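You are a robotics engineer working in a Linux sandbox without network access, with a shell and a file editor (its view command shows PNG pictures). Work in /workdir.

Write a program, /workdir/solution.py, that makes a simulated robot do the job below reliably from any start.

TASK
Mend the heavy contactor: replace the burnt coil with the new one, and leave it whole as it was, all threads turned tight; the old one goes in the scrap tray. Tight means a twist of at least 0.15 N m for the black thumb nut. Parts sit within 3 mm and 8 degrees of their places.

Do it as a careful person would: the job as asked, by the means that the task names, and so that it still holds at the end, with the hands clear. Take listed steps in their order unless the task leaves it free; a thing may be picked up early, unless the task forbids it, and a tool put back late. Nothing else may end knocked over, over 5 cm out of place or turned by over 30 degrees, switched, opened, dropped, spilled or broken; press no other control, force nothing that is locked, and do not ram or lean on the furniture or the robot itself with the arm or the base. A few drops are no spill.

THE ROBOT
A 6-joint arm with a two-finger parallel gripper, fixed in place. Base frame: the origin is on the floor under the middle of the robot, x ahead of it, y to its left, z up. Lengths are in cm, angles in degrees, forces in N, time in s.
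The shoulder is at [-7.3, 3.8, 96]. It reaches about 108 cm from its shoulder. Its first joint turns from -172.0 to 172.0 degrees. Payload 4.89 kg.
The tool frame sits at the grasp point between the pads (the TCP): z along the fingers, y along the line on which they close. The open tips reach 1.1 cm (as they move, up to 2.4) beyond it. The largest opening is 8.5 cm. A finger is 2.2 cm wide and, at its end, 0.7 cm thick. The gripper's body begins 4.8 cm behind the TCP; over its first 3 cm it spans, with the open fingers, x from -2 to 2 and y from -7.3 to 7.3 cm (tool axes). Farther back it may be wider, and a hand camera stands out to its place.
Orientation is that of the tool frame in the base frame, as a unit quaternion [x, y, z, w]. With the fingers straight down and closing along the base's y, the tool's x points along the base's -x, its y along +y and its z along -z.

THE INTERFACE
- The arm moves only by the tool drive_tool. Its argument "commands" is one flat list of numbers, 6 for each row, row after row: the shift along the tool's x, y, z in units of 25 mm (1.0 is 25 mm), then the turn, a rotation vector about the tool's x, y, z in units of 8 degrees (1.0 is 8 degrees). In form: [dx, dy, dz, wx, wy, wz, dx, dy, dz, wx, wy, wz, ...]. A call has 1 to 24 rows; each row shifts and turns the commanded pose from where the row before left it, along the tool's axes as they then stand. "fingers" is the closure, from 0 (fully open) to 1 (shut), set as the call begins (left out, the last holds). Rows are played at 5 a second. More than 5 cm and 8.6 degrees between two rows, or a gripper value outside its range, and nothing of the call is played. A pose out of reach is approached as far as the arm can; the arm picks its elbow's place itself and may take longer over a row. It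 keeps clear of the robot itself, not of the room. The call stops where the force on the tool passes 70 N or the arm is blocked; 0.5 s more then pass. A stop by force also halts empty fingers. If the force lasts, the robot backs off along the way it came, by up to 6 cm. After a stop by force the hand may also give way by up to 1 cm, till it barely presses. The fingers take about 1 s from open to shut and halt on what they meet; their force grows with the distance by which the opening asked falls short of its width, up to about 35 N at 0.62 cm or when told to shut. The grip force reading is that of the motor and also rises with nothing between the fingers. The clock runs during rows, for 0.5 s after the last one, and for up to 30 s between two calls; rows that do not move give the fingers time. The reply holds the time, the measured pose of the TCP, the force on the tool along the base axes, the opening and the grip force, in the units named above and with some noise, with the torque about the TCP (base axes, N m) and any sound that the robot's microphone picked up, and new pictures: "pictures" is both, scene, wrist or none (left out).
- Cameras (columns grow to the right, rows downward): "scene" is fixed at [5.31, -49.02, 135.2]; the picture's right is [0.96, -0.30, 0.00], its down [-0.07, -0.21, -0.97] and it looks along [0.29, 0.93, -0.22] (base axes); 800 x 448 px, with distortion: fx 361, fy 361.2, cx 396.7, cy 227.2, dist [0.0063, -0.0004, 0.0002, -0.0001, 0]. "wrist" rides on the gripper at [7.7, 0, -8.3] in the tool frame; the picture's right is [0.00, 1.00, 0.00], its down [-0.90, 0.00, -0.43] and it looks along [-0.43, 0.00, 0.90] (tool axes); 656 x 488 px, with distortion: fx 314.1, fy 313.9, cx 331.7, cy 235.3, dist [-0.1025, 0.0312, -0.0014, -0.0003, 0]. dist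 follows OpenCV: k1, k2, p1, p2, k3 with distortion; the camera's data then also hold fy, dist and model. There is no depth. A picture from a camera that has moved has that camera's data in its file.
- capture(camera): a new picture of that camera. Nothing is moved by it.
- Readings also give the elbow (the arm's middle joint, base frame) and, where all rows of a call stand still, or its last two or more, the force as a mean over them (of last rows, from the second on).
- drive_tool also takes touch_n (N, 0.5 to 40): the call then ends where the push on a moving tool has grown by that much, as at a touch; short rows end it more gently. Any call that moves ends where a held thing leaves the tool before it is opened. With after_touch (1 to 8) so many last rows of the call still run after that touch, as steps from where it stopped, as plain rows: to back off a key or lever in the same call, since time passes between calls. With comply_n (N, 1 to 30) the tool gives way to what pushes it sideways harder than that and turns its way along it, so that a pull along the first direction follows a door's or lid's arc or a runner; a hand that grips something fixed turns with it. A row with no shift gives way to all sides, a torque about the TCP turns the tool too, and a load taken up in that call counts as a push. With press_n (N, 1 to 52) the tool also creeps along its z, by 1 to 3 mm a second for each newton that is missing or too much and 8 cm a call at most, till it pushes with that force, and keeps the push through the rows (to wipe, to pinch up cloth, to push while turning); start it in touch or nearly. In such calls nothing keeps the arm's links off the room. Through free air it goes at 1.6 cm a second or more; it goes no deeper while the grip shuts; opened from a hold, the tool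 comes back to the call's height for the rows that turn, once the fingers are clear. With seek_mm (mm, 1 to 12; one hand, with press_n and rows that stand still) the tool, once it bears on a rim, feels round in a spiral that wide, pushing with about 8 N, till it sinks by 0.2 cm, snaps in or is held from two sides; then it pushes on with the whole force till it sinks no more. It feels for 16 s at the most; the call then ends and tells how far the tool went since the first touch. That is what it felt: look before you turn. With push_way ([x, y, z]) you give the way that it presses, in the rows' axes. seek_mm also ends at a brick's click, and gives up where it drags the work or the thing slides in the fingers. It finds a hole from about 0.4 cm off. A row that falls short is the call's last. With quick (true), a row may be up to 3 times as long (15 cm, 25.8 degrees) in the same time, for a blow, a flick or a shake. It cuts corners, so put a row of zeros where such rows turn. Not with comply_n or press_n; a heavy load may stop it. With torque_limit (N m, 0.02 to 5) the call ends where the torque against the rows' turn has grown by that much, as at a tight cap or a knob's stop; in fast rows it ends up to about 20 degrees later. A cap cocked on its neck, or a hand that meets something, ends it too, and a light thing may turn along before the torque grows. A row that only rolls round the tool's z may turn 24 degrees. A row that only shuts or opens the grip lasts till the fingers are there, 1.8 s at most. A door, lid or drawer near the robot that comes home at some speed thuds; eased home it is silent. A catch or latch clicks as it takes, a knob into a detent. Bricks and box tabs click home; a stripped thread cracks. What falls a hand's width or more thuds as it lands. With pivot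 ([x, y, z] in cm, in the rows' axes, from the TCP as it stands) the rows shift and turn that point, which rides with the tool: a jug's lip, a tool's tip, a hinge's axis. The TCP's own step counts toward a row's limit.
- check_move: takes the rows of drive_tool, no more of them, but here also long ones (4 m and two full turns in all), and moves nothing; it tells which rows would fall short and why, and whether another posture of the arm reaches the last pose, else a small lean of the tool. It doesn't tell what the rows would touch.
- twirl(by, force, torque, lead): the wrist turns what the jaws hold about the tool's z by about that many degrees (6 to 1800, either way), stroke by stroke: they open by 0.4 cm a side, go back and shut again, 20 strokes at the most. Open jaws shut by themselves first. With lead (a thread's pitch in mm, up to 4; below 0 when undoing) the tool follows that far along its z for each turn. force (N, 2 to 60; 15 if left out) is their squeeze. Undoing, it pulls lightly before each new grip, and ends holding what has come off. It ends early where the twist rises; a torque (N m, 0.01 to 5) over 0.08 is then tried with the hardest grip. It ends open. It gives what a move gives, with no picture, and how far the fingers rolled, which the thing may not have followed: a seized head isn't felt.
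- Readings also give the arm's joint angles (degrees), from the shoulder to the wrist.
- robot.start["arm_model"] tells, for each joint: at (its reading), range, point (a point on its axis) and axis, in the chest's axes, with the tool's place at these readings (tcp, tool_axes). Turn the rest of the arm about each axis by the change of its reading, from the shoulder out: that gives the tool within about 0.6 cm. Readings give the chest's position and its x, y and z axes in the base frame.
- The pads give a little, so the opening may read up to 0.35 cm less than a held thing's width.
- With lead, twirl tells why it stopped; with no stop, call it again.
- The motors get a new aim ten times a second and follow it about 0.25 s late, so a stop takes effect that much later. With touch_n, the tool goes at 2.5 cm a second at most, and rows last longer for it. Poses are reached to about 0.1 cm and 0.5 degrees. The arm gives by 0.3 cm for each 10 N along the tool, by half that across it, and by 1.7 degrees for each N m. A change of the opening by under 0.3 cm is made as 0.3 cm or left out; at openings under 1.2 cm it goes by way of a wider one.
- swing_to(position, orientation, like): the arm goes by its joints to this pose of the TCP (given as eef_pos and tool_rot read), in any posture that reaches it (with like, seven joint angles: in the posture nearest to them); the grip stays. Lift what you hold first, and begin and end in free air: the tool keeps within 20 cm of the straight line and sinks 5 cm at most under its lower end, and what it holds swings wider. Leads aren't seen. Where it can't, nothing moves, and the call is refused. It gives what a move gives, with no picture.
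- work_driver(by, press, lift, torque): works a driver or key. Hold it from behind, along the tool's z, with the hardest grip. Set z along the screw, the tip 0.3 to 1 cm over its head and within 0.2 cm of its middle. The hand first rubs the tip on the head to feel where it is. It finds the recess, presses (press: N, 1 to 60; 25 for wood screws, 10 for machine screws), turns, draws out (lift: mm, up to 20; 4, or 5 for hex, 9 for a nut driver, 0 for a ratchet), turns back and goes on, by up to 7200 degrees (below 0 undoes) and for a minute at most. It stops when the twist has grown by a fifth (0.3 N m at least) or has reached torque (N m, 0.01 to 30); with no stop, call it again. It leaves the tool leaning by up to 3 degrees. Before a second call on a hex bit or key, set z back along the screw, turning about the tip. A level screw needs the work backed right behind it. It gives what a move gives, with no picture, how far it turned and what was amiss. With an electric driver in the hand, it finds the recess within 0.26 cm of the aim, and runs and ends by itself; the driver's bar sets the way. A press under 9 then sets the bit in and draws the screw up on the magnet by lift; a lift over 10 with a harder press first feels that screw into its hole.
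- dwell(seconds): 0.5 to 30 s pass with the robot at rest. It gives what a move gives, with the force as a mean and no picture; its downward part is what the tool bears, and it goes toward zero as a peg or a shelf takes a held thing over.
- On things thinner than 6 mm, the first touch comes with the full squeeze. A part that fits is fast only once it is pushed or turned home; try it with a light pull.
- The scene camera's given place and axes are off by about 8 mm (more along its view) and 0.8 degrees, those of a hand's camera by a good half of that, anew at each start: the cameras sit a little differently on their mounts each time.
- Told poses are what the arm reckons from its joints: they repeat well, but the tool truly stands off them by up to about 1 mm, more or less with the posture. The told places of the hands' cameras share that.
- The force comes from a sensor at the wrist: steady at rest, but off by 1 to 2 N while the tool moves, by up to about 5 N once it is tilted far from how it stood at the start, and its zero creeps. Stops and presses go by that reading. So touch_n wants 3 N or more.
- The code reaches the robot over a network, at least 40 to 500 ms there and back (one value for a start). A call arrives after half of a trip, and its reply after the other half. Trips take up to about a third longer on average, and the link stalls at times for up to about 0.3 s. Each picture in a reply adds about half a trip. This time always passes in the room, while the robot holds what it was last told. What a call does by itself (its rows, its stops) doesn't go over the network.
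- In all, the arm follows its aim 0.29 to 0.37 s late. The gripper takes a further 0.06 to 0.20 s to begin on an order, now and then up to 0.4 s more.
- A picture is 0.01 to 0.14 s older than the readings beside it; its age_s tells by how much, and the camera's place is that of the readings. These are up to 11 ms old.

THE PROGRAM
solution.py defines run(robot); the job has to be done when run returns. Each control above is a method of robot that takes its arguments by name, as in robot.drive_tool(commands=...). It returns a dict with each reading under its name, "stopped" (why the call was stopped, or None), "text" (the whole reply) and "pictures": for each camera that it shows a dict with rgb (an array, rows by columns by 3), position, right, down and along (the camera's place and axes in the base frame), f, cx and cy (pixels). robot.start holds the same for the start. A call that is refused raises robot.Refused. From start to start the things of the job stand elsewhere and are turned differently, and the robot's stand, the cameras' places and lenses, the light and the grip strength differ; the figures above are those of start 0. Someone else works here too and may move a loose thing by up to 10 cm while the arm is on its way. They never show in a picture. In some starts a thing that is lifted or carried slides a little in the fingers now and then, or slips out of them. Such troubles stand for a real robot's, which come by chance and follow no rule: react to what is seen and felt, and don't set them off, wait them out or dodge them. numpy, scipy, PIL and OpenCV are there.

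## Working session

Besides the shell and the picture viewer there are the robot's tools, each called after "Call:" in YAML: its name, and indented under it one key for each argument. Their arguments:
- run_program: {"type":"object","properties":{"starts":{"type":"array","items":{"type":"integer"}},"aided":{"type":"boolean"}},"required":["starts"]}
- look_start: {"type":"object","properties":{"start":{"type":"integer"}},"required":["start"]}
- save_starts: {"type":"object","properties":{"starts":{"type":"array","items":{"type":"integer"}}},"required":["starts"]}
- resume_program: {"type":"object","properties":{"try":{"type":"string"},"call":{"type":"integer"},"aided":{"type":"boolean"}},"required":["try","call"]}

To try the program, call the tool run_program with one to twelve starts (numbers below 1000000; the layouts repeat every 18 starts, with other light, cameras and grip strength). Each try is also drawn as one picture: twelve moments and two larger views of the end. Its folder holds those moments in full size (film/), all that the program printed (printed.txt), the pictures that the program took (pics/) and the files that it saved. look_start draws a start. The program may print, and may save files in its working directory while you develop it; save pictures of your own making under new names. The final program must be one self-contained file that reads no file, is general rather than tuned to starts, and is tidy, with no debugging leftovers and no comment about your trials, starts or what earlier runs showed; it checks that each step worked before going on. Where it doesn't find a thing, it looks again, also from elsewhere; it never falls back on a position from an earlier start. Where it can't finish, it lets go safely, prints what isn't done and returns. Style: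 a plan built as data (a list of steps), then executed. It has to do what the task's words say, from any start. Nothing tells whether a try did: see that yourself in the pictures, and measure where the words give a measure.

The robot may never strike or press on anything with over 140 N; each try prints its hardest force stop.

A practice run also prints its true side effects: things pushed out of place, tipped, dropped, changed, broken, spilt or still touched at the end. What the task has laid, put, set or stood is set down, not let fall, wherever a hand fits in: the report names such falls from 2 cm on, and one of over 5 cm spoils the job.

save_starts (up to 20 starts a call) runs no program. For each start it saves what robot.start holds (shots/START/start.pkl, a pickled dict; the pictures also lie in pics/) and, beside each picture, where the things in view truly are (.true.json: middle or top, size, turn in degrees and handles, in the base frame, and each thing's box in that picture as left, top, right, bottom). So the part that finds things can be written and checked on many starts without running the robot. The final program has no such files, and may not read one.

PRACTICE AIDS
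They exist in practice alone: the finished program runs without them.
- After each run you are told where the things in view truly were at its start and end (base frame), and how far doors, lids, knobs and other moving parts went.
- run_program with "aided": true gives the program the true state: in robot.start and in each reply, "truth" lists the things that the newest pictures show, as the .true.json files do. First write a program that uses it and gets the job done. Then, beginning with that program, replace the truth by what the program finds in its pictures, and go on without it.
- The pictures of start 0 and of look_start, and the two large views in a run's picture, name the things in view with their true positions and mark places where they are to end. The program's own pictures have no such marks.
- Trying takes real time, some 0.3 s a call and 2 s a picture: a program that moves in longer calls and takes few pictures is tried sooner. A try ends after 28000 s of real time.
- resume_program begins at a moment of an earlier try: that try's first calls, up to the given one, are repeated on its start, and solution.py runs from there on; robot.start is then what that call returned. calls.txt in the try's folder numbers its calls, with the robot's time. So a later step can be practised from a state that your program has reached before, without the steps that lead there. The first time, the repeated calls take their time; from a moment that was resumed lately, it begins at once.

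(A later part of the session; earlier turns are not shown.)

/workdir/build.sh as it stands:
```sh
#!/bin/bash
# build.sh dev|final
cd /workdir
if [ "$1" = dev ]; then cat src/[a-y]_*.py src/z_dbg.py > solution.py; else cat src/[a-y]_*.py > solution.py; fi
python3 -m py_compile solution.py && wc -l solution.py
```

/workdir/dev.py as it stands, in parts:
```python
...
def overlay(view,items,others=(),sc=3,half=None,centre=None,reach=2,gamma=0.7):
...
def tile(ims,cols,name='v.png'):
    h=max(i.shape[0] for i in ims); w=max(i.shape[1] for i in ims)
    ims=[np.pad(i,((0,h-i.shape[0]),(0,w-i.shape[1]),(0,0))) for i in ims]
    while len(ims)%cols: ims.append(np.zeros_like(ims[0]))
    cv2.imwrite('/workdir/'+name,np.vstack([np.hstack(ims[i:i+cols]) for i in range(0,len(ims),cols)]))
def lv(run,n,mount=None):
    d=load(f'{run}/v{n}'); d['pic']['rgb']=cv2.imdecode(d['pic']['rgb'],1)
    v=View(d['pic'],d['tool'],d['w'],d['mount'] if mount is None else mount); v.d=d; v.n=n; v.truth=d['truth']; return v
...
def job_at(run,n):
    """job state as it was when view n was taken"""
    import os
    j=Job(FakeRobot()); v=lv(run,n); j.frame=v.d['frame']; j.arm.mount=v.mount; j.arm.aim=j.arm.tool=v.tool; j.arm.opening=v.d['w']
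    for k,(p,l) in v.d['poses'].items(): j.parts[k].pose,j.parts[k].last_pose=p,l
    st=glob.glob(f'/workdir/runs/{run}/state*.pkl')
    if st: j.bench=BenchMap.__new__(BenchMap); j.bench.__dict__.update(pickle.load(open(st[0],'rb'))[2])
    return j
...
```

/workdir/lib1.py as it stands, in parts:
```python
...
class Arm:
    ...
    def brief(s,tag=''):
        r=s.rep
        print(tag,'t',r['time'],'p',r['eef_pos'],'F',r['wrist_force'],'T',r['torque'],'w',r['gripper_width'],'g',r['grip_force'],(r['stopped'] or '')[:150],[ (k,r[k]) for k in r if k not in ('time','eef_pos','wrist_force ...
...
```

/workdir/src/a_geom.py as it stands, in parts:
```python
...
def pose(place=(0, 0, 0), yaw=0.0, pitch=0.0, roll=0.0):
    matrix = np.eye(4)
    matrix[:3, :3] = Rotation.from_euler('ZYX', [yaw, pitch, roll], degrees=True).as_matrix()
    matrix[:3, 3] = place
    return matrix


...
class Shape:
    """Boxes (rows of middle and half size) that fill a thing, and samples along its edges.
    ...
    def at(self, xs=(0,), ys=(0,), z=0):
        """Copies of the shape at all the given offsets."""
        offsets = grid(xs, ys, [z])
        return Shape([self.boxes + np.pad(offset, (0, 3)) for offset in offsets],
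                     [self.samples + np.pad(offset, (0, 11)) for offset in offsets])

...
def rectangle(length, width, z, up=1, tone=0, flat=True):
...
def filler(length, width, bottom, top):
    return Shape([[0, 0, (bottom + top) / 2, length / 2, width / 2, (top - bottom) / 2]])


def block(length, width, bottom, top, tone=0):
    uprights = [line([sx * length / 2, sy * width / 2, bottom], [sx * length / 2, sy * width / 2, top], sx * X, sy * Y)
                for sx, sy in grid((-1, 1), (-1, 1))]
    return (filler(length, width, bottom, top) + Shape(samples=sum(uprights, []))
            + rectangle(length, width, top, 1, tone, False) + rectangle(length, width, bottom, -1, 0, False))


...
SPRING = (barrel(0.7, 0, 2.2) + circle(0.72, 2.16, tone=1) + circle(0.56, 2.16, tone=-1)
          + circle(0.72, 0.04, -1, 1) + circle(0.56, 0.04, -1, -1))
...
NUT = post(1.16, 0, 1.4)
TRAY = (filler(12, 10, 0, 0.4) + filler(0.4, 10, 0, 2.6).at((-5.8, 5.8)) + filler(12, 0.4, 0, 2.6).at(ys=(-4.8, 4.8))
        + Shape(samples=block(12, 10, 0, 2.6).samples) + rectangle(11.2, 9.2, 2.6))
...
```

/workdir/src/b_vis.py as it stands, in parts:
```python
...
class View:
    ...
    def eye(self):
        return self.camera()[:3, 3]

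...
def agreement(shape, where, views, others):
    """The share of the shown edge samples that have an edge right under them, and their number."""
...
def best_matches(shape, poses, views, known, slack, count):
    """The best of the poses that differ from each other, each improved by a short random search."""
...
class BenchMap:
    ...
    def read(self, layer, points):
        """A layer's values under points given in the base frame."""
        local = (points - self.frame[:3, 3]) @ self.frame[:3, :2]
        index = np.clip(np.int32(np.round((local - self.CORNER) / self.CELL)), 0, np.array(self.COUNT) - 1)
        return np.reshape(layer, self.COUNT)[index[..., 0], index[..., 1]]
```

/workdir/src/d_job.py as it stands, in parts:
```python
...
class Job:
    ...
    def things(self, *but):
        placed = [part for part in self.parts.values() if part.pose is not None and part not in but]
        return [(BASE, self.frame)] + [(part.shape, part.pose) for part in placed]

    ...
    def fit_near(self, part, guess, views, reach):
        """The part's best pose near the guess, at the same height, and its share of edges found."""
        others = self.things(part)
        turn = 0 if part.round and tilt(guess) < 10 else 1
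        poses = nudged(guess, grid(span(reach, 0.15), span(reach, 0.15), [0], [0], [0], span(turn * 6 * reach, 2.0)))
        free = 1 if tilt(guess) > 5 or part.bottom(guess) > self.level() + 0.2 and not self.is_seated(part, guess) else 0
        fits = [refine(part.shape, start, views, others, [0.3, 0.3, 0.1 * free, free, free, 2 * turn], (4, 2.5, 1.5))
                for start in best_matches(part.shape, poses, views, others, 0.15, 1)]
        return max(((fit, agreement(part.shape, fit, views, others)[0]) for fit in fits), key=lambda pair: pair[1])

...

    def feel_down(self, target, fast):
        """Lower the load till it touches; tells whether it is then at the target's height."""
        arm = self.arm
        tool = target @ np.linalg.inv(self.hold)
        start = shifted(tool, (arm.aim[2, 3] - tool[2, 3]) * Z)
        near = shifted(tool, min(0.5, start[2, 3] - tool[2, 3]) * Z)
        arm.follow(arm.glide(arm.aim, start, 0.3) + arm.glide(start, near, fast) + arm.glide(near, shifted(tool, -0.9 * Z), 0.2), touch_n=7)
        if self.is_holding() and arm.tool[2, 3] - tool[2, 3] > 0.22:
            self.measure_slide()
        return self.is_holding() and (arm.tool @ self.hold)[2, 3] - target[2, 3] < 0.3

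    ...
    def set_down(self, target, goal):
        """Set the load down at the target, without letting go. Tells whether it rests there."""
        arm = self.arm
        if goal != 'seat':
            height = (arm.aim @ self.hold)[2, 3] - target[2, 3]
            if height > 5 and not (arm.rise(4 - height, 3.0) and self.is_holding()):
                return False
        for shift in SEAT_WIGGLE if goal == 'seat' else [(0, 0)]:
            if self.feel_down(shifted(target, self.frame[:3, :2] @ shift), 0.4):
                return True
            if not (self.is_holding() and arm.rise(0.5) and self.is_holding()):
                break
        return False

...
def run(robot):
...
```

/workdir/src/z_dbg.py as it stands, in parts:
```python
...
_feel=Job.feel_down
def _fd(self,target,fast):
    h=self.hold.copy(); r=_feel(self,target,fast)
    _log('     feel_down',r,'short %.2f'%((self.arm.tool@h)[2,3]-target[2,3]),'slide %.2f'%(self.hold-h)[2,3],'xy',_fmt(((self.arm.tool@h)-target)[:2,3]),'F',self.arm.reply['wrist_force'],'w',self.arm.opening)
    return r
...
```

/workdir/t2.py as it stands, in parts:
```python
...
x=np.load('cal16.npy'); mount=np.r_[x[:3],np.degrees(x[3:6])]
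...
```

View /workdir/runs/010_start16/film.png

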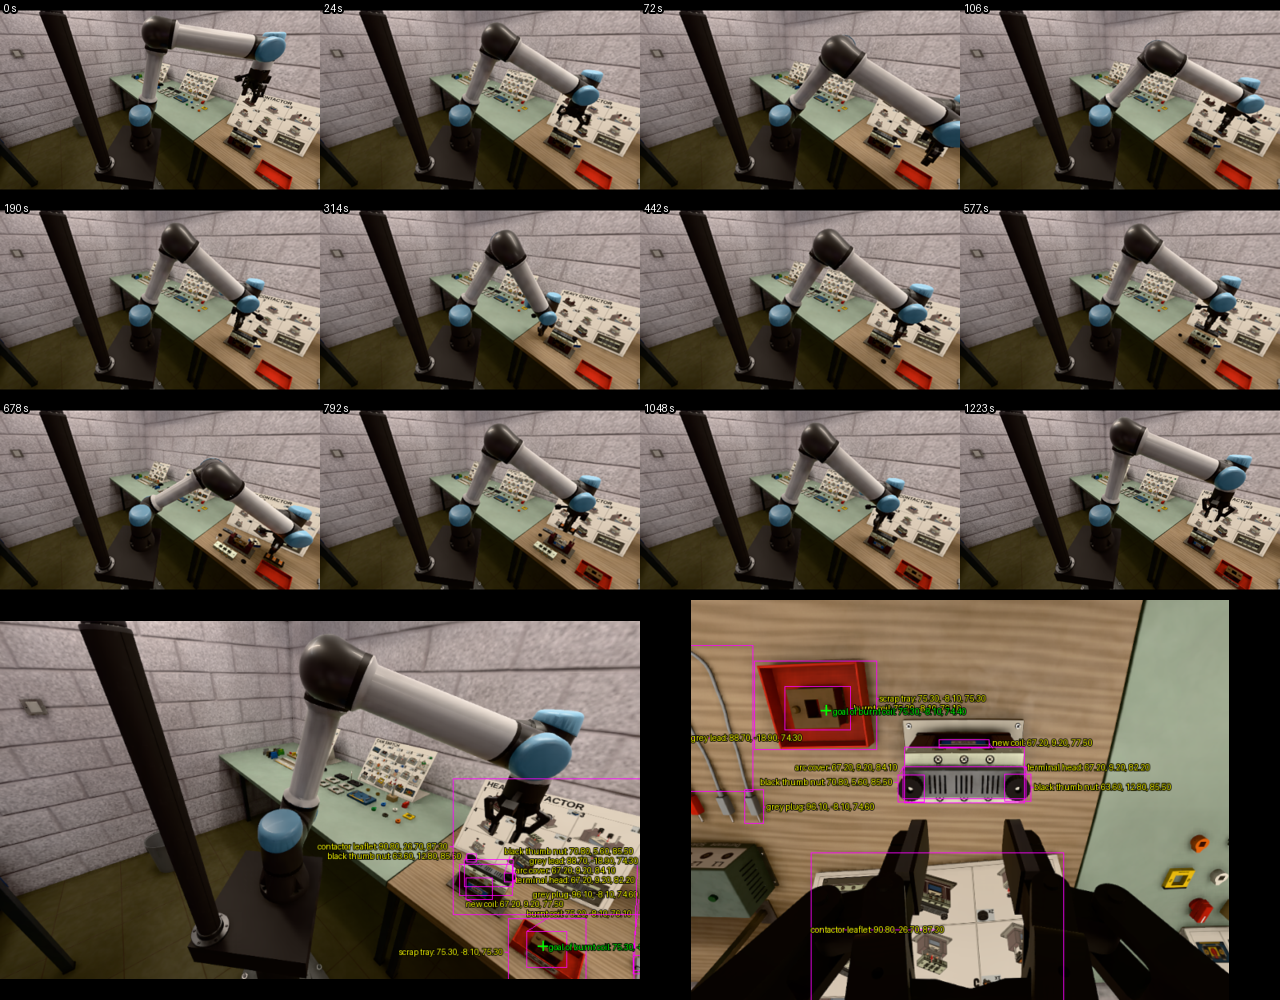

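```bash
cd /workdir && cat > brief.sh <<'EOF'
#!/bin/bash
# brief.sh run...: only the unusual lines
for r in "$@"; do echo "=== $r"; grep -E '>> (search|put_aside)|! |= False|Traceback|Error|END|guesses|inspect' runs/$r/log.txt | grep -vE 'has_arrived|come off its thread|torque asked' | cut -c1-${W:-190}; done
EOF
chmod +x brief.sh; ./brief.sh 010_start2 010_start3 010_start9; grep -h -E 'feel_down|twirl|tighten|torque' runs/010_start16/log.txt | tail -24 | cut -c1-160
```

```text
=== 010_start2
   46.7    guesses scrap tray [v1 v2 v3 v4] [73.99 19.04 74.  ] 60 3 = [<17.98 -6.47 0.00 y180.0 t0.0> <16.96 -7.41 0.00 y90.0 t0.0> <16.96 -5.48 0.00 y90.0 t0.0>] (19.9s)
   78.2    inspect scrap tray [<17.98 -6.47 0.00 y180.0 t0.0> <16.96 -7.41 0.00 y90.0 t0.0> <16.96 -5.48 0.00 y90.0 t0.0>] = True (0.5s)
   78.2    guesses new coil [v1 v2 v3 v4] [73.99 19.04 74.  ] 60 3 = [<10.90 8.89 0.00 y100.3 t0.0> <10.90 8.89 0.00 y-80.3 t0.0> <10.90 8.89 0.00 y99.9 t0.0>] (17.9s)
  106.5    inspect new coil [<10.90 8.89 0.00 y100.3 t0.0> <10.90 8.89 0.00 y-80.3 t0.0> <10.90 8.89 0.00 y99.9 t0.0>] = True (0.5s)
 1210.1 END frame [73.99 19.04 74.  ] -90.01 mount [-0.25 -0.32 -0.84 -0.53  0.14  0.02]
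=== 010_start3
   55.5    guesses scrap tray [v1 v2 v3 v4] [74.26 30.42 74.01] 60 3 = [<17.98 -6.49 0.00 y180.0 t0.0> <16.97 -7.45 0.00 y90.1 t0.0> <17.97 -6.20 0.00 y-179.7 t0.0>] (19.4s)
   88.3    inspect scrap tray [<17.98 -6.49 0.00 y180.0 t0.0> <16.97 -7.45 0.00 y90.1 t0.0> <17.97 -6.20 0.00 y-179.7 t0.0>] = True (0.5s)
   88.3    guesses new coil [v1 v2 v3 v4] [74.26 30.42 74.01] 60 3 = [<8.82 10.43 0.00 y69.4 t0.0> <8.82 10.43 0.00 y69.7 t0.0> <8.49 9.56 0.00 y69.2 t0.0>] (17.7s)
  117.8    inspect new coil [<8.82 10.43 0.00 y69.4 t0.0> <8.82 10.43 0.00 y69.7 t0.0> <8.49 9.56 0.00 y69.2 t0.0>] = True (0.5s)
 1288.7 END frame [74.26 30.42 74.01] -45.01 mount [-0.4  -0.07 -0.53  0.03 -0.05  0.37]
=== 010_start9
   50.2    guesses scrap tray [v1 v2 v3 v4] [ 68.96 -15.95  73.98] 60 3 = [<18.01 -6.50 0.00 y179.9 t0.0> <16.98 -7.45 0.00 y90.0 t0.0> <16.98 -5.53 0.00 y90.0 t0.0>] (19.1s)
   81.6    inspect scrap tray [<18.01 -6.50 0.00 y179.9 t0.0> <16.98 -7.45 0.00 y90.0 t0.0> <16.98 -5.53 0.00 y90.0 t0.0>] = True (0.5s)
   81.6    guesses new coil [v1 v2 v3 v4] [ 68.96 -15.95  73.98] 60 3 = [<3.10 11.14 0.00 y-153.1 t0.0> <2.07 10.62 0.00 y-153.4 t0.0> <4.32 11.75 0.00 y-153.2 t0.0>] (17.7s)
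  110.2    inspect new coil [<3.10 11.14 0.00 y-153.1 t0.0> <2.07 10.62 0.00 y-153.4 t0.0> <4.32 11.75 0.00 y-153.2 t0.0>] = True 
  611.3    confirm left spring v29 <-1.92 0.01 4.60 y0.0 t0.0> 0.30 0.40 = False 
  613.1    pick left spring Grasp(<-2.00 0.00 7.28 y180.0 t180.0> w1.5 o3.1 -> <12.00 10.00 0.00 y0.0 t0.0> bench) = False 
  613.1 >> search left spring
  624.6    guesses left spring [v30 v31] [ 68.97 -14.03  78.58] 14 3 = [<-2.01 -0.06 4.67 y90.0 t1.8> <-3.69 -0.33 10.81 y89.6 t9.8> <10.53 2.53 2.49 y88.9 t15.4>] (3.4s)
  637.9    inspect left spring [<-2.01 -0.06 4.67 y90.0 t1.8> <-3.69 -0.33 10.81 y89.6 t9.8> <10.53 2.53 2.49 y88.9 t15.4>] = True 
 1236.9 END frame [ 68.96 -15.95  73.98] -90.0 mount [ 0.02 -0.31 -0.03  0.18  0.12  0.45]
  631.1      feel_down True short 0.02 slide 0.00 xy [ 0.09 -0.  ] F [-0.3, 0.4, 0.9] w 3.97
  654.0      feel_down True short 0.03 slide 0.00 xy [ 0.   -0.06] F [0.0, -0.3, 1.2] w 1.47
  676.5      feel_down True short 0.06 slide 0.00 xy [-0.03  0.01] F [0.4, 0.1, 1.1] w 1.47
  701.7      feel_down True short 0.04 slide 0.00 xy [-0.01 -0.03] F [0.3, 0.4, -1.6] w 4.61
  725.5      feel_down True short 0.09 slide 0.00 xy [0.   0.04] F [0.2, -0.1, -1.2] w 4.61
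  748.8      feel_down True short 0.03 slide 0.00 xy [-0.01 -0.02] F [0.6, -0.2, 2.1] w 1.47
  773.3      feel_down True short 0.05 slide 0.00 xy [ 0.02 -0.04] F [0.0, -0.3, 1.9] w 1.47
  799.1      feel_down True short 0.10 slide 0.00 xy [0.08 0.02] F [0.2, -0.2, -0.6] w 4.0
  820.6      feel_down True short 0.10 slide 0.00 xy [0.03 0.05] F [0.4, -0.2, -0.8] w 5.6
  841.1      feel_down True short 0.06 slide 0.00 xy [0.07 0.02] F [0.2, -0.2, 1.7] w 3.01
  860.6      feel_down True short 0.08 slide 0.00 xy [ 0.01 -0.01] F [0.5, 0.0, 1.3] w 2.4
  863.8 >> tighten right nut
  931.9      twirl 1010.0 7 <5.10 0.05 13.77 y69.9 t179.4> w 3.55 F [0.6, -0.1, 0.8]
  993.6      twirl 900.0 6 <5.13 0.05 13.62 y69.9 t179.1> w 3.55 F [0.4, -0.6, 1.3]
 1028.9    ! call 203 the twist at the wrist rose to the torque asked for <5.13 0.07 13.62 y-130.5 t179.0> w 3.65 F [0.7, -0.3, 1.3]
 1028.9      twirl 254.0 4 <5.13 0.07 13.62 y-130.5 t179.0> w 3.65 F [0.7, -0.3, 1.3]
 1030.8    tighten right nut = None 
 1048.1      feel_down True short 0.06 slide 0.00 xy [ 0.02 -0.01] F [0.6, -0.2, 2.0] w 2.4
 1051.1 >> tighten left nut
 1119.9      twirl 1010.0 7 <-5.09 -0.00 13.82 y70.0 t179.6> w 3.55 F [0.4, -0.4, 0.9]
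 1181.9      twirl 900.0 6 <-5.07 -0.02 13.77 y70.0 t179.0> w 3.55 F [0.6, -0.7, 1.3]
 1217.9    ! call 217 the twist at the wrist rose to the torque asked for <-5.11 0.03 13.74 y-127.5 t179.4> w 3.65 F [-0.1, -0.7, 1.3]
 1217.9      twirl 234.0 4 <-5.11 0.03 13.74 y-127.5 t179.4> w 3.65 F [-0.1, -0.7, 1.3]
 1219.8    tighten left nut = None 
```

```bash
cd /workdir && grep -h 'feel_down' runs/010_start{2,3,9}/log.txt | cut -c1-120; ls runs/010_start16 | head -5; du -sh runs/010_start16; df -h /workdir | tail -1
```

```text
  316.9      feel_down True short 0.17 slide 0.00 xy [ 0.08 -0.  ] F [0.4, -0.7, 1.7] w 2.39
  526.6      feel_down True short 0.13 slide 0.00 xy [0.02 0.03] F [0.3, -0.1, 1.3] w 2.39
  549.9      feel_down True short 0.04 slide 0.00 xy [ 0.14 -0.01] F [0.0, -0.1, 2.1] w 3.01
  572.8      feel_down True short 0.03 slide 0.00 xy [0.12 0.03] F [-0.1, -0.6, -0.1] w 5.6
  597.2      feel_down True short 0.09 slide 0.00 xy [0.04 0.01] F [-0.7, -1.1, 2.3] w 3.96
  625.6      feel_down True short 0.06 slide 0.00 xy [0.02 0.02] F [0.1, -0.1, 1.2] w 1.48
  649.4      feel_down True short 0.09 slide 0.00 xy [ 0.06 -0.02] F [0.8, -0.4, 1.7] w 1.48
  675.3      feel_down True short 0.01 slide 0.00 xy [ 0.1  -0.06] F [0.3, -0.3, -0.8] w 4.61
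  707.7      feel_down True short 0.10 slide 0.00 xy [0.05 0.01] F [0.6, -0.4, -0.7] w 4.61
  734.1      feel_down True short 0.05 slide 0.00 xy [0.05 0.02] F [0.4, -0.1, 1.9] w 1.48
  758.8      feel_down True short 0.04 slide 0.00 xy [0.03 0.01] F [0.8, -0.2, 1.5] w 1.48
  786.0      feel_down True short 0.17 slide -0.03 xy [0.05 0.05] F [0.4, -0.1, -0.5] w 3.96
  807.8      feel_down True short 0.05 slide 0.00 xy [0.08 0.03] F [-0.4, 0.1, 3.1] w 5.6
  829.0      feel_down True short -0.00 slide 0.00 xy [0.   0.05] F [0.3, -0.8, 1.6] w 3.01
  849.7      feel_down True short 0.04 slide 0.00 xy [0.01 0.04] F [1.0, -0.8, 2.0] w 2.39
 1033.0      feel_down True short 0.07 slide 0.00 xy [-0. -0.] F [1.0, -1.4, 3.0] w 2.39
  333.3      feel_down True short 0.18 slide 0.00 xy [0.04 0.  ] F [-0.4, 0.9, 1.3] w 2.4
  549.7      feel_down True short 0.15 slide 0.00 xy [ 0.05 -0.05] F [-0.6, 0.7, 0.9] w 2.32
  577.4      feel_down True short 0.04 slide 0.00 xy [0.03 0.02] F [1.4, 2.2, 3.6] w 3.0
  605.9      feel_down True short 0.05 slide 0.00 xy [-0.03  0.05] F [-1.5, 1.0, 3.3] w 5.6
  635.1      feel_down True short 0.05 slide 0.00 xy [-0. -0.] F [0.2, 0.8, 0.5] w 3.96
  663.3      feel_down True short 0.08 slide 0.00 xy [0.12 0.01] F [-0.9, 1.1, 1.4] w 1.48
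  690.3      feel_down True short 0.05 slide 0.00 xy [0.01 0.05] F [-0.2, 0.0, 0.8] w 1.48
  720.2      feel_down True short 0.06 slide 0.00 xy [ 0.05 -0.03] F [-0.9, 0.5, -1.6] w 4.6
  754.5      feel_down True short 0.02 slide 0.00 xy [0.04 0.  ] F [-0.7, 0.8, -1.3] w 4.6
  780.5      feel_down True short 0.04 slide 0.00 xy [ 0.   -0.01] F [-0.9, 0.3, 1.2] w 1.48
  816.3      feel_down True short 0.05 slide 0.00 xy [-0.05  0.  ] F [-0.3, 1.1, 1.0] w 1.44
  846.8      feel_down True short 0.09 slide 0.00 xy [-0.   -0.11] F [-0.4, 0.6, 0.8] w 3.96
  872.7      feel_down True short 0.09 slide 0.00 xy [ 0.1  -0.03] F [-2.2, 0.1, 1.0] w 5.6
  896.8      feel_down True short 0.05 slide 0.00 xy [ 0.03 -0.01] F [-0.9, 0.8, 0.9] w 3.0
  920.9      feel_down True short 0.03 slide 0.00 xy [-0.03  0.01] F [-0.8, 0.7, 1.5] w 2.4
 1107.5      feel_down True short 0.09 slide 0.00 xy [ 0.01 -0.01] F [-0.7, 0.4, 1.2] w 2.4
  319.1      feel_down True short 0.07 slide 0.00 xy [ 0.05 -0.03] F [0.6, -0.5, 0.7] w 2.41
  524.8      feel_down True short 0.15 slide 0.00 xy [-0.02 -0.1 ] F [0.1, -0.5, 1.2] w 2.41
  548.8      feel_down True short 0.07 slide 0.00 xy [-0.02  0.02] F [0.0, -0.1, 0.8] w 2.99
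  572.8      feel_down True short 0.11 slide 0.00 xy [-0.02 -0.02] F [0.2, -0.5, -1.1] w 5.6
  598.5      feel_down True short 0.06 slide 0.00 xy [0.03 0.01] F [0.5, -0.3, 0.5] w 3.97
  656.6      feel_down True short 0.14 slide 0.00 xy [-0.13 -0.03] F [0.4, -0.1, 1.2] w 1.48
  680.8      feel_down True short 0.05 slide 0.00 xy [-0.05  0.01] F [0.0, -0.3, 1.9] w 1.48
  707.2      feel_down True short 0.04 slide 0.00 xy [ 0.   -0.01] F [0.3, -0.6, -1.3] w 4.61
  731.8      feel_down True short 0.03 slide 0.00 xy [-0.03 -0.07] F [0.5, -0.2, -1.5] w 4.61
  758.1      feel_down True short 0.08 slide 0.00 xy [ 0.07 -0.03] F [0.1, -0.1, 1.4] w 1.48
  780.9      feel_down True short 0.08 slide 0.00 xy [ 0.03 -0.04] F [0.1, -0.2, 1.2] w 1.48
  808.2      feel_down True short 0.09 slide 0.00 xy [ 0.03 -0.05] F [-0.1, -0.1, 1.1] w 3.97
  830.6      feel_down True short 0.08 slide 0.00 xy [ 0.05 -0.02] F [0.2, -0.1, -0.9] w 5.6
  858.0      feel_down True short 0.10 slide 0.00 xy [0.01 0.04] F [-0.4, 0.1, 0.9] w 2.99
  878.8      feel_down True short 0.07 slide 0.00 xy [0.02 0.04] F [0.4, 0.2, 1.1] w 2.41
 1060.3      feel_down True short 0.10 slide 0.00 xy [ 0.04 -0.03] F [0.0, 0.4, 0.8] w 2.41
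calls.txt
film
film.png
log.txt
pics
71M	runs/010_start16
/dev/vda        252G  2.8G   79G   4% /
```

```bash
cd /workdir && cat > t10.py <<'EOF'
from dev import *
ims=[]
for r,ns in (('010_start16',(9,10)),('010_start3',(9,10))):
    j=job_at(r,13)
    for n in ns:
        v=lv(r,n,j.arm.mount); ims.append(overlay(v,[(TRAY,j.tray.pose)],sc=2,half=(150,130)))
j=job_at('010_start9',29); p=j.parts['left spring']
for n in (28,29):
    v=lv('010_start9',n); ims.append(overlay(v,[(SPRING,p.pose)],j.things(p),sc=6,half=(50,43)))
tile(ims,3)
EOF
python3 t10.py; grep -n 'left spring' runs/010_start9/log.txt | sed -n 3,9p | cut -c1-160
```

```text
104:  601.7    choose_grasp left spring bench = Grasp(<-2.00 0.00 7.28 y180.0 t180.0> w1.5 o3.1 -> <12.00 10.00 0.00 y0.0 t0.0> bench) 
105:  607.2      fit left spring [v28] <-2.00 0.00 4.60 y0.0 t0.0> -> [<-1.92 0.01 4.60 y0.0 t0.0> 0.86]
106:  607.2    confirm left spring v28 <-2.00 0.00 4.60 y0.0 t0.0> 1.50 = True 
107:  611.3      fit left spring [v29] <-1.92 0.01 4.60 y0.0 t0.0> -> [<-1.87 0.31 4.60 y0.0 t0.0> 0.14]
108:  611.3    confirm left spring v29 <-1.92 0.01 4.60 y0.0 t0.0> 0.30 0.40 = False 
109:  613.1    pick left spring Grasp(<-2.00 0.00 7.28 y180.0 t180.0> w1.5 o3.1 -> <12.00 10.00 0.00 y0.0 t0.0> bench) = False 
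110:  613.1 >> search left spring
```

View /workdir/v.png

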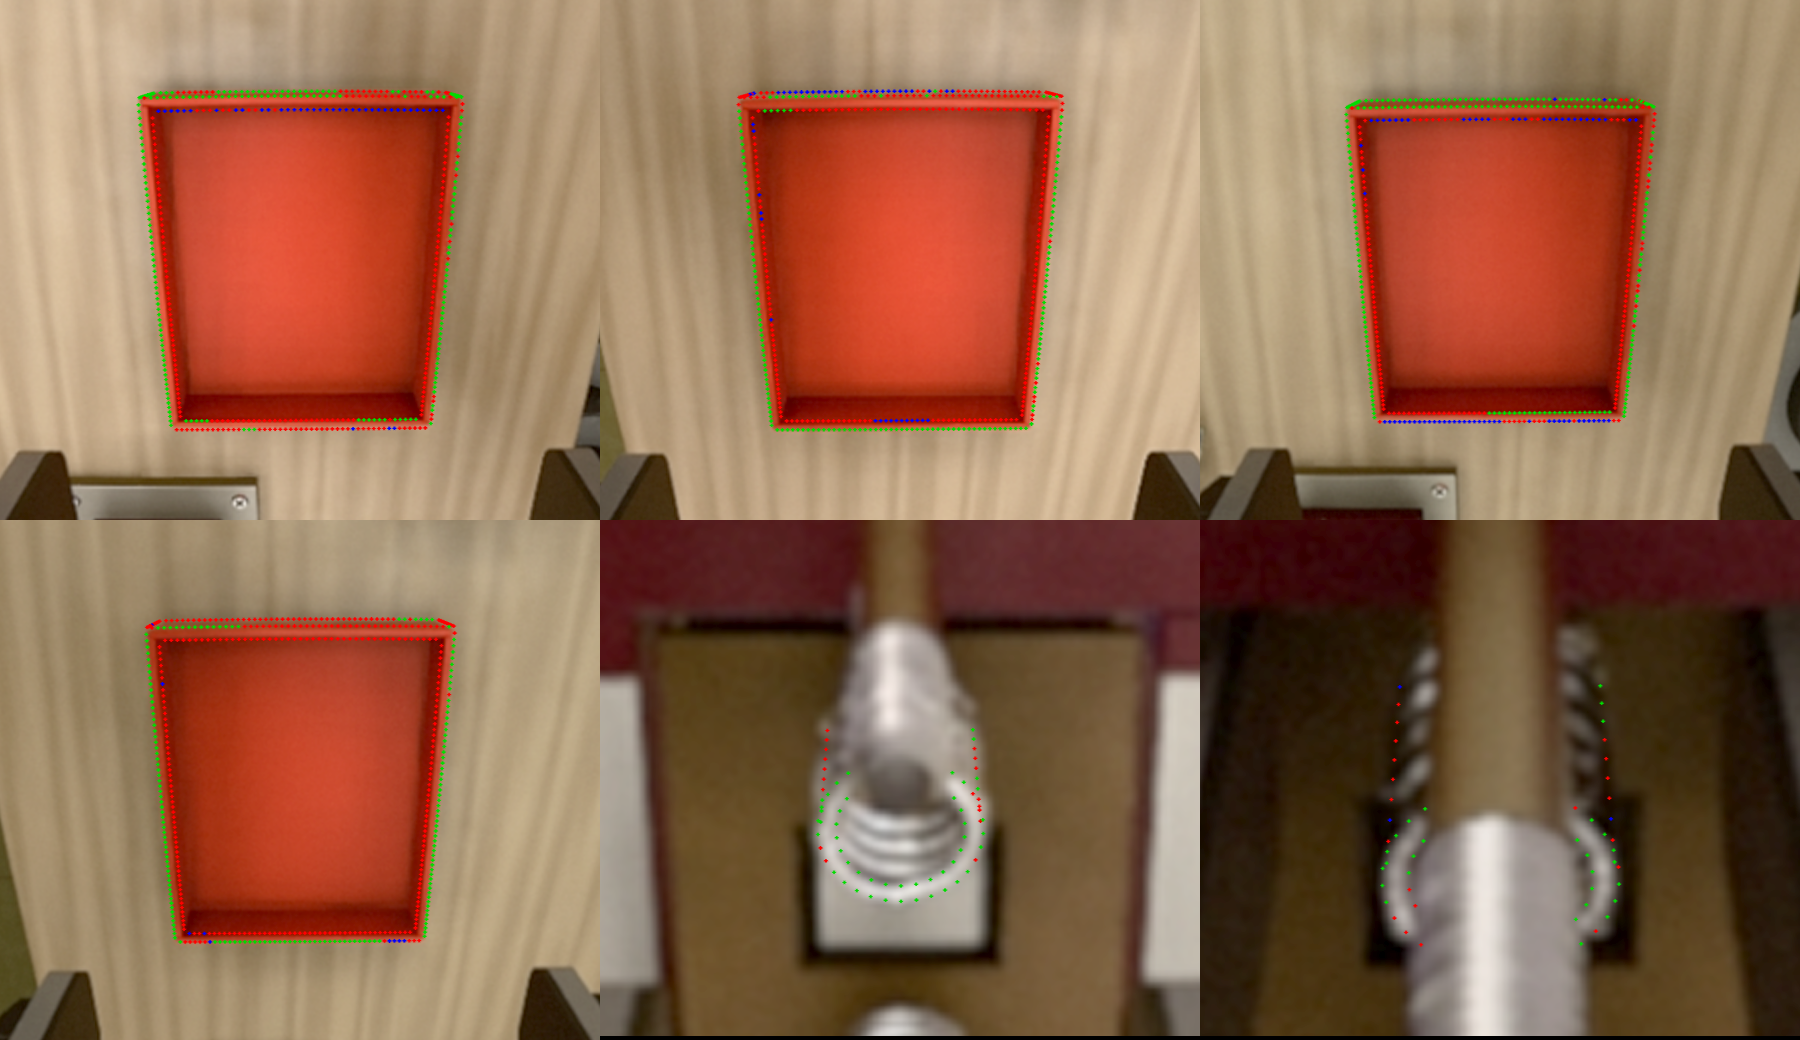

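```bash
cd /workdir && cat > t11.py <<'EOF'
from dev import *
def tray(L,W,H,l,w):
    return (filler(L, W, 0, 0.4) + filler(0.3, W, 0, H).at((-L/2+.15, L/2-.15)) + filler(L, 0.3, 0, H).at(ys=(-W/2+.15, W/2-.15))
        + Shape(samples=block(L, W, 0, H).samples) + rectangle(l, w, H))
data=[]
for r in ('010_start16','010_start3','010_start2','010_start9'):
    j=job_at(r,13); V=[lv(r,n,j.arm.mount) for n in (1,2,3,4,9,10)]
    T=j.frame@pose((18,-6.5,0),180)
    data.append((T,V,j.things(j.tray)))
def sc(p): 
    s=tray(*p); return np.mean([agreement(s,T,V,o)[0] for T,V,o in data])
p=np.array([11.9,9.9,2.55,11.35,9.35]); print(sc([12,10,2.6,11.2,9.2]),sc(p))
for it in range(2):
  for k in range(5):
    c=[(sc(p+d*np.eye(5)[k]),d) for d in (-.15,-.1,-.05,0,.05,.1,.15)]
    p[k]+=max(c)[1]; print(p.round(2),np.round([x[0] for x in c],2))
EOF
timeout 500 python3 t11.py
```

```text
0.6323856635589297 0.8284950549839656
[11.9   9.9   2.55 11.35  9.35] [0.76 0.8  0.82 0.83 0.83 0.82 0.79]
[11.9   9.95  2.55 11.35  9.35] [0.76 0.79 0.82 0.83 0.83 0.82 0.81]
[11.9   9.95  2.55 11.35  9.35] [0.75 0.78 0.81 0.83 0.83 0.81 0.77]
[11.9   9.95  2.55 11.45  9.35] [0.75 0.78 0.81 0.83 0.84 0.85 0.84]
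[11.9   9.95  2.55 11.45  9.45] [0.74 0.78 0.82 0.85 0.86 0.86 0.86]
[11.9   9.95  2.55 11.45  9.45] [0.8  0.83 0.86 0.86 0.86 0.85 0.82]
[11.9   9.95  2.55 11.45  9.45] [0.83 0.85 0.86 0.86 0.86 0.84 0.81]
[11.9   9.95  2.55 11.45  9.45] [0.8  0.83 0.86 0.86 0.85 0.82 0.78]
[11.9   9.95  2.55 11.45  9.45] [0.83 0.85 0.86 0.86 0.86 0.85 0.83]
[11.9   9.95  2.55 11.45  9.45] [0.82 0.85 0.86 0.86 0.86 0.84 0.81]
```

```bash
cd /workdir && python3 - <<'EOF'
s=open('src/a_geom.py').read()
a=s.index("TRAY = ("); b=s.index("WHOLE =")
s=s[:a]+'''TRAY = (filler(11.9, 9.9, 0, 0.4) + filler(0.22, 9.9, 0, 2.55).at((-5.84, 5.84)) + filler(11.9, 0.22, 0, 2.55).at(ys=(-4.85, 4.85))
        + Shape(samples=block(11.9, 9.92, 0, 2.55).samples) + rectangle(11.47, 9.48, 2.55))
'''+s[b:]
open('src/a_geom.py','w').write(s)
s=open('src/d_job.py').read()
s=s.replace("for start in best_matches(part.shape, poses, views, others, 0.15, 1)]","for start in [guess] + best_matches(part.shape, poses, views, others, 0.15, 1)]")
s=s.replace("def feel_down(self, target, fast):","def feel_down(self, target, fast, slack):")
s=s.replace("arm.tool[2, 3] - tool[2, 3] > 0.22:","arm.tool[2, 3] - tool[2, 3] > slack - 0.08:")
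s=s.replace("(arm.tool @ self.hold)[2, 3] - target[2, 3] < 0.3","(arm.tool @ self.hold)[2, 3] - target[2, 3] < slack")
s=s.replace("self.frame[:3, :2] @ shift), 0.4):","self.frame[:3, :2] @ shift), 0.4, 0.3 if goal == 'seat' else 1.0):")
open('src/d_job.py','w').write(s)
s=open('src/z_dbg.py').read()
s=s.replace("def _fd(self,target,fast):","def _fd(self,target,*a):").replace("_feel(self,target,fast)","_feel(self,target,*a)")
open('src/z_dbg.py','w').write(s)
EOF
./build.sh dev
```

```text
1226 solution.py
```

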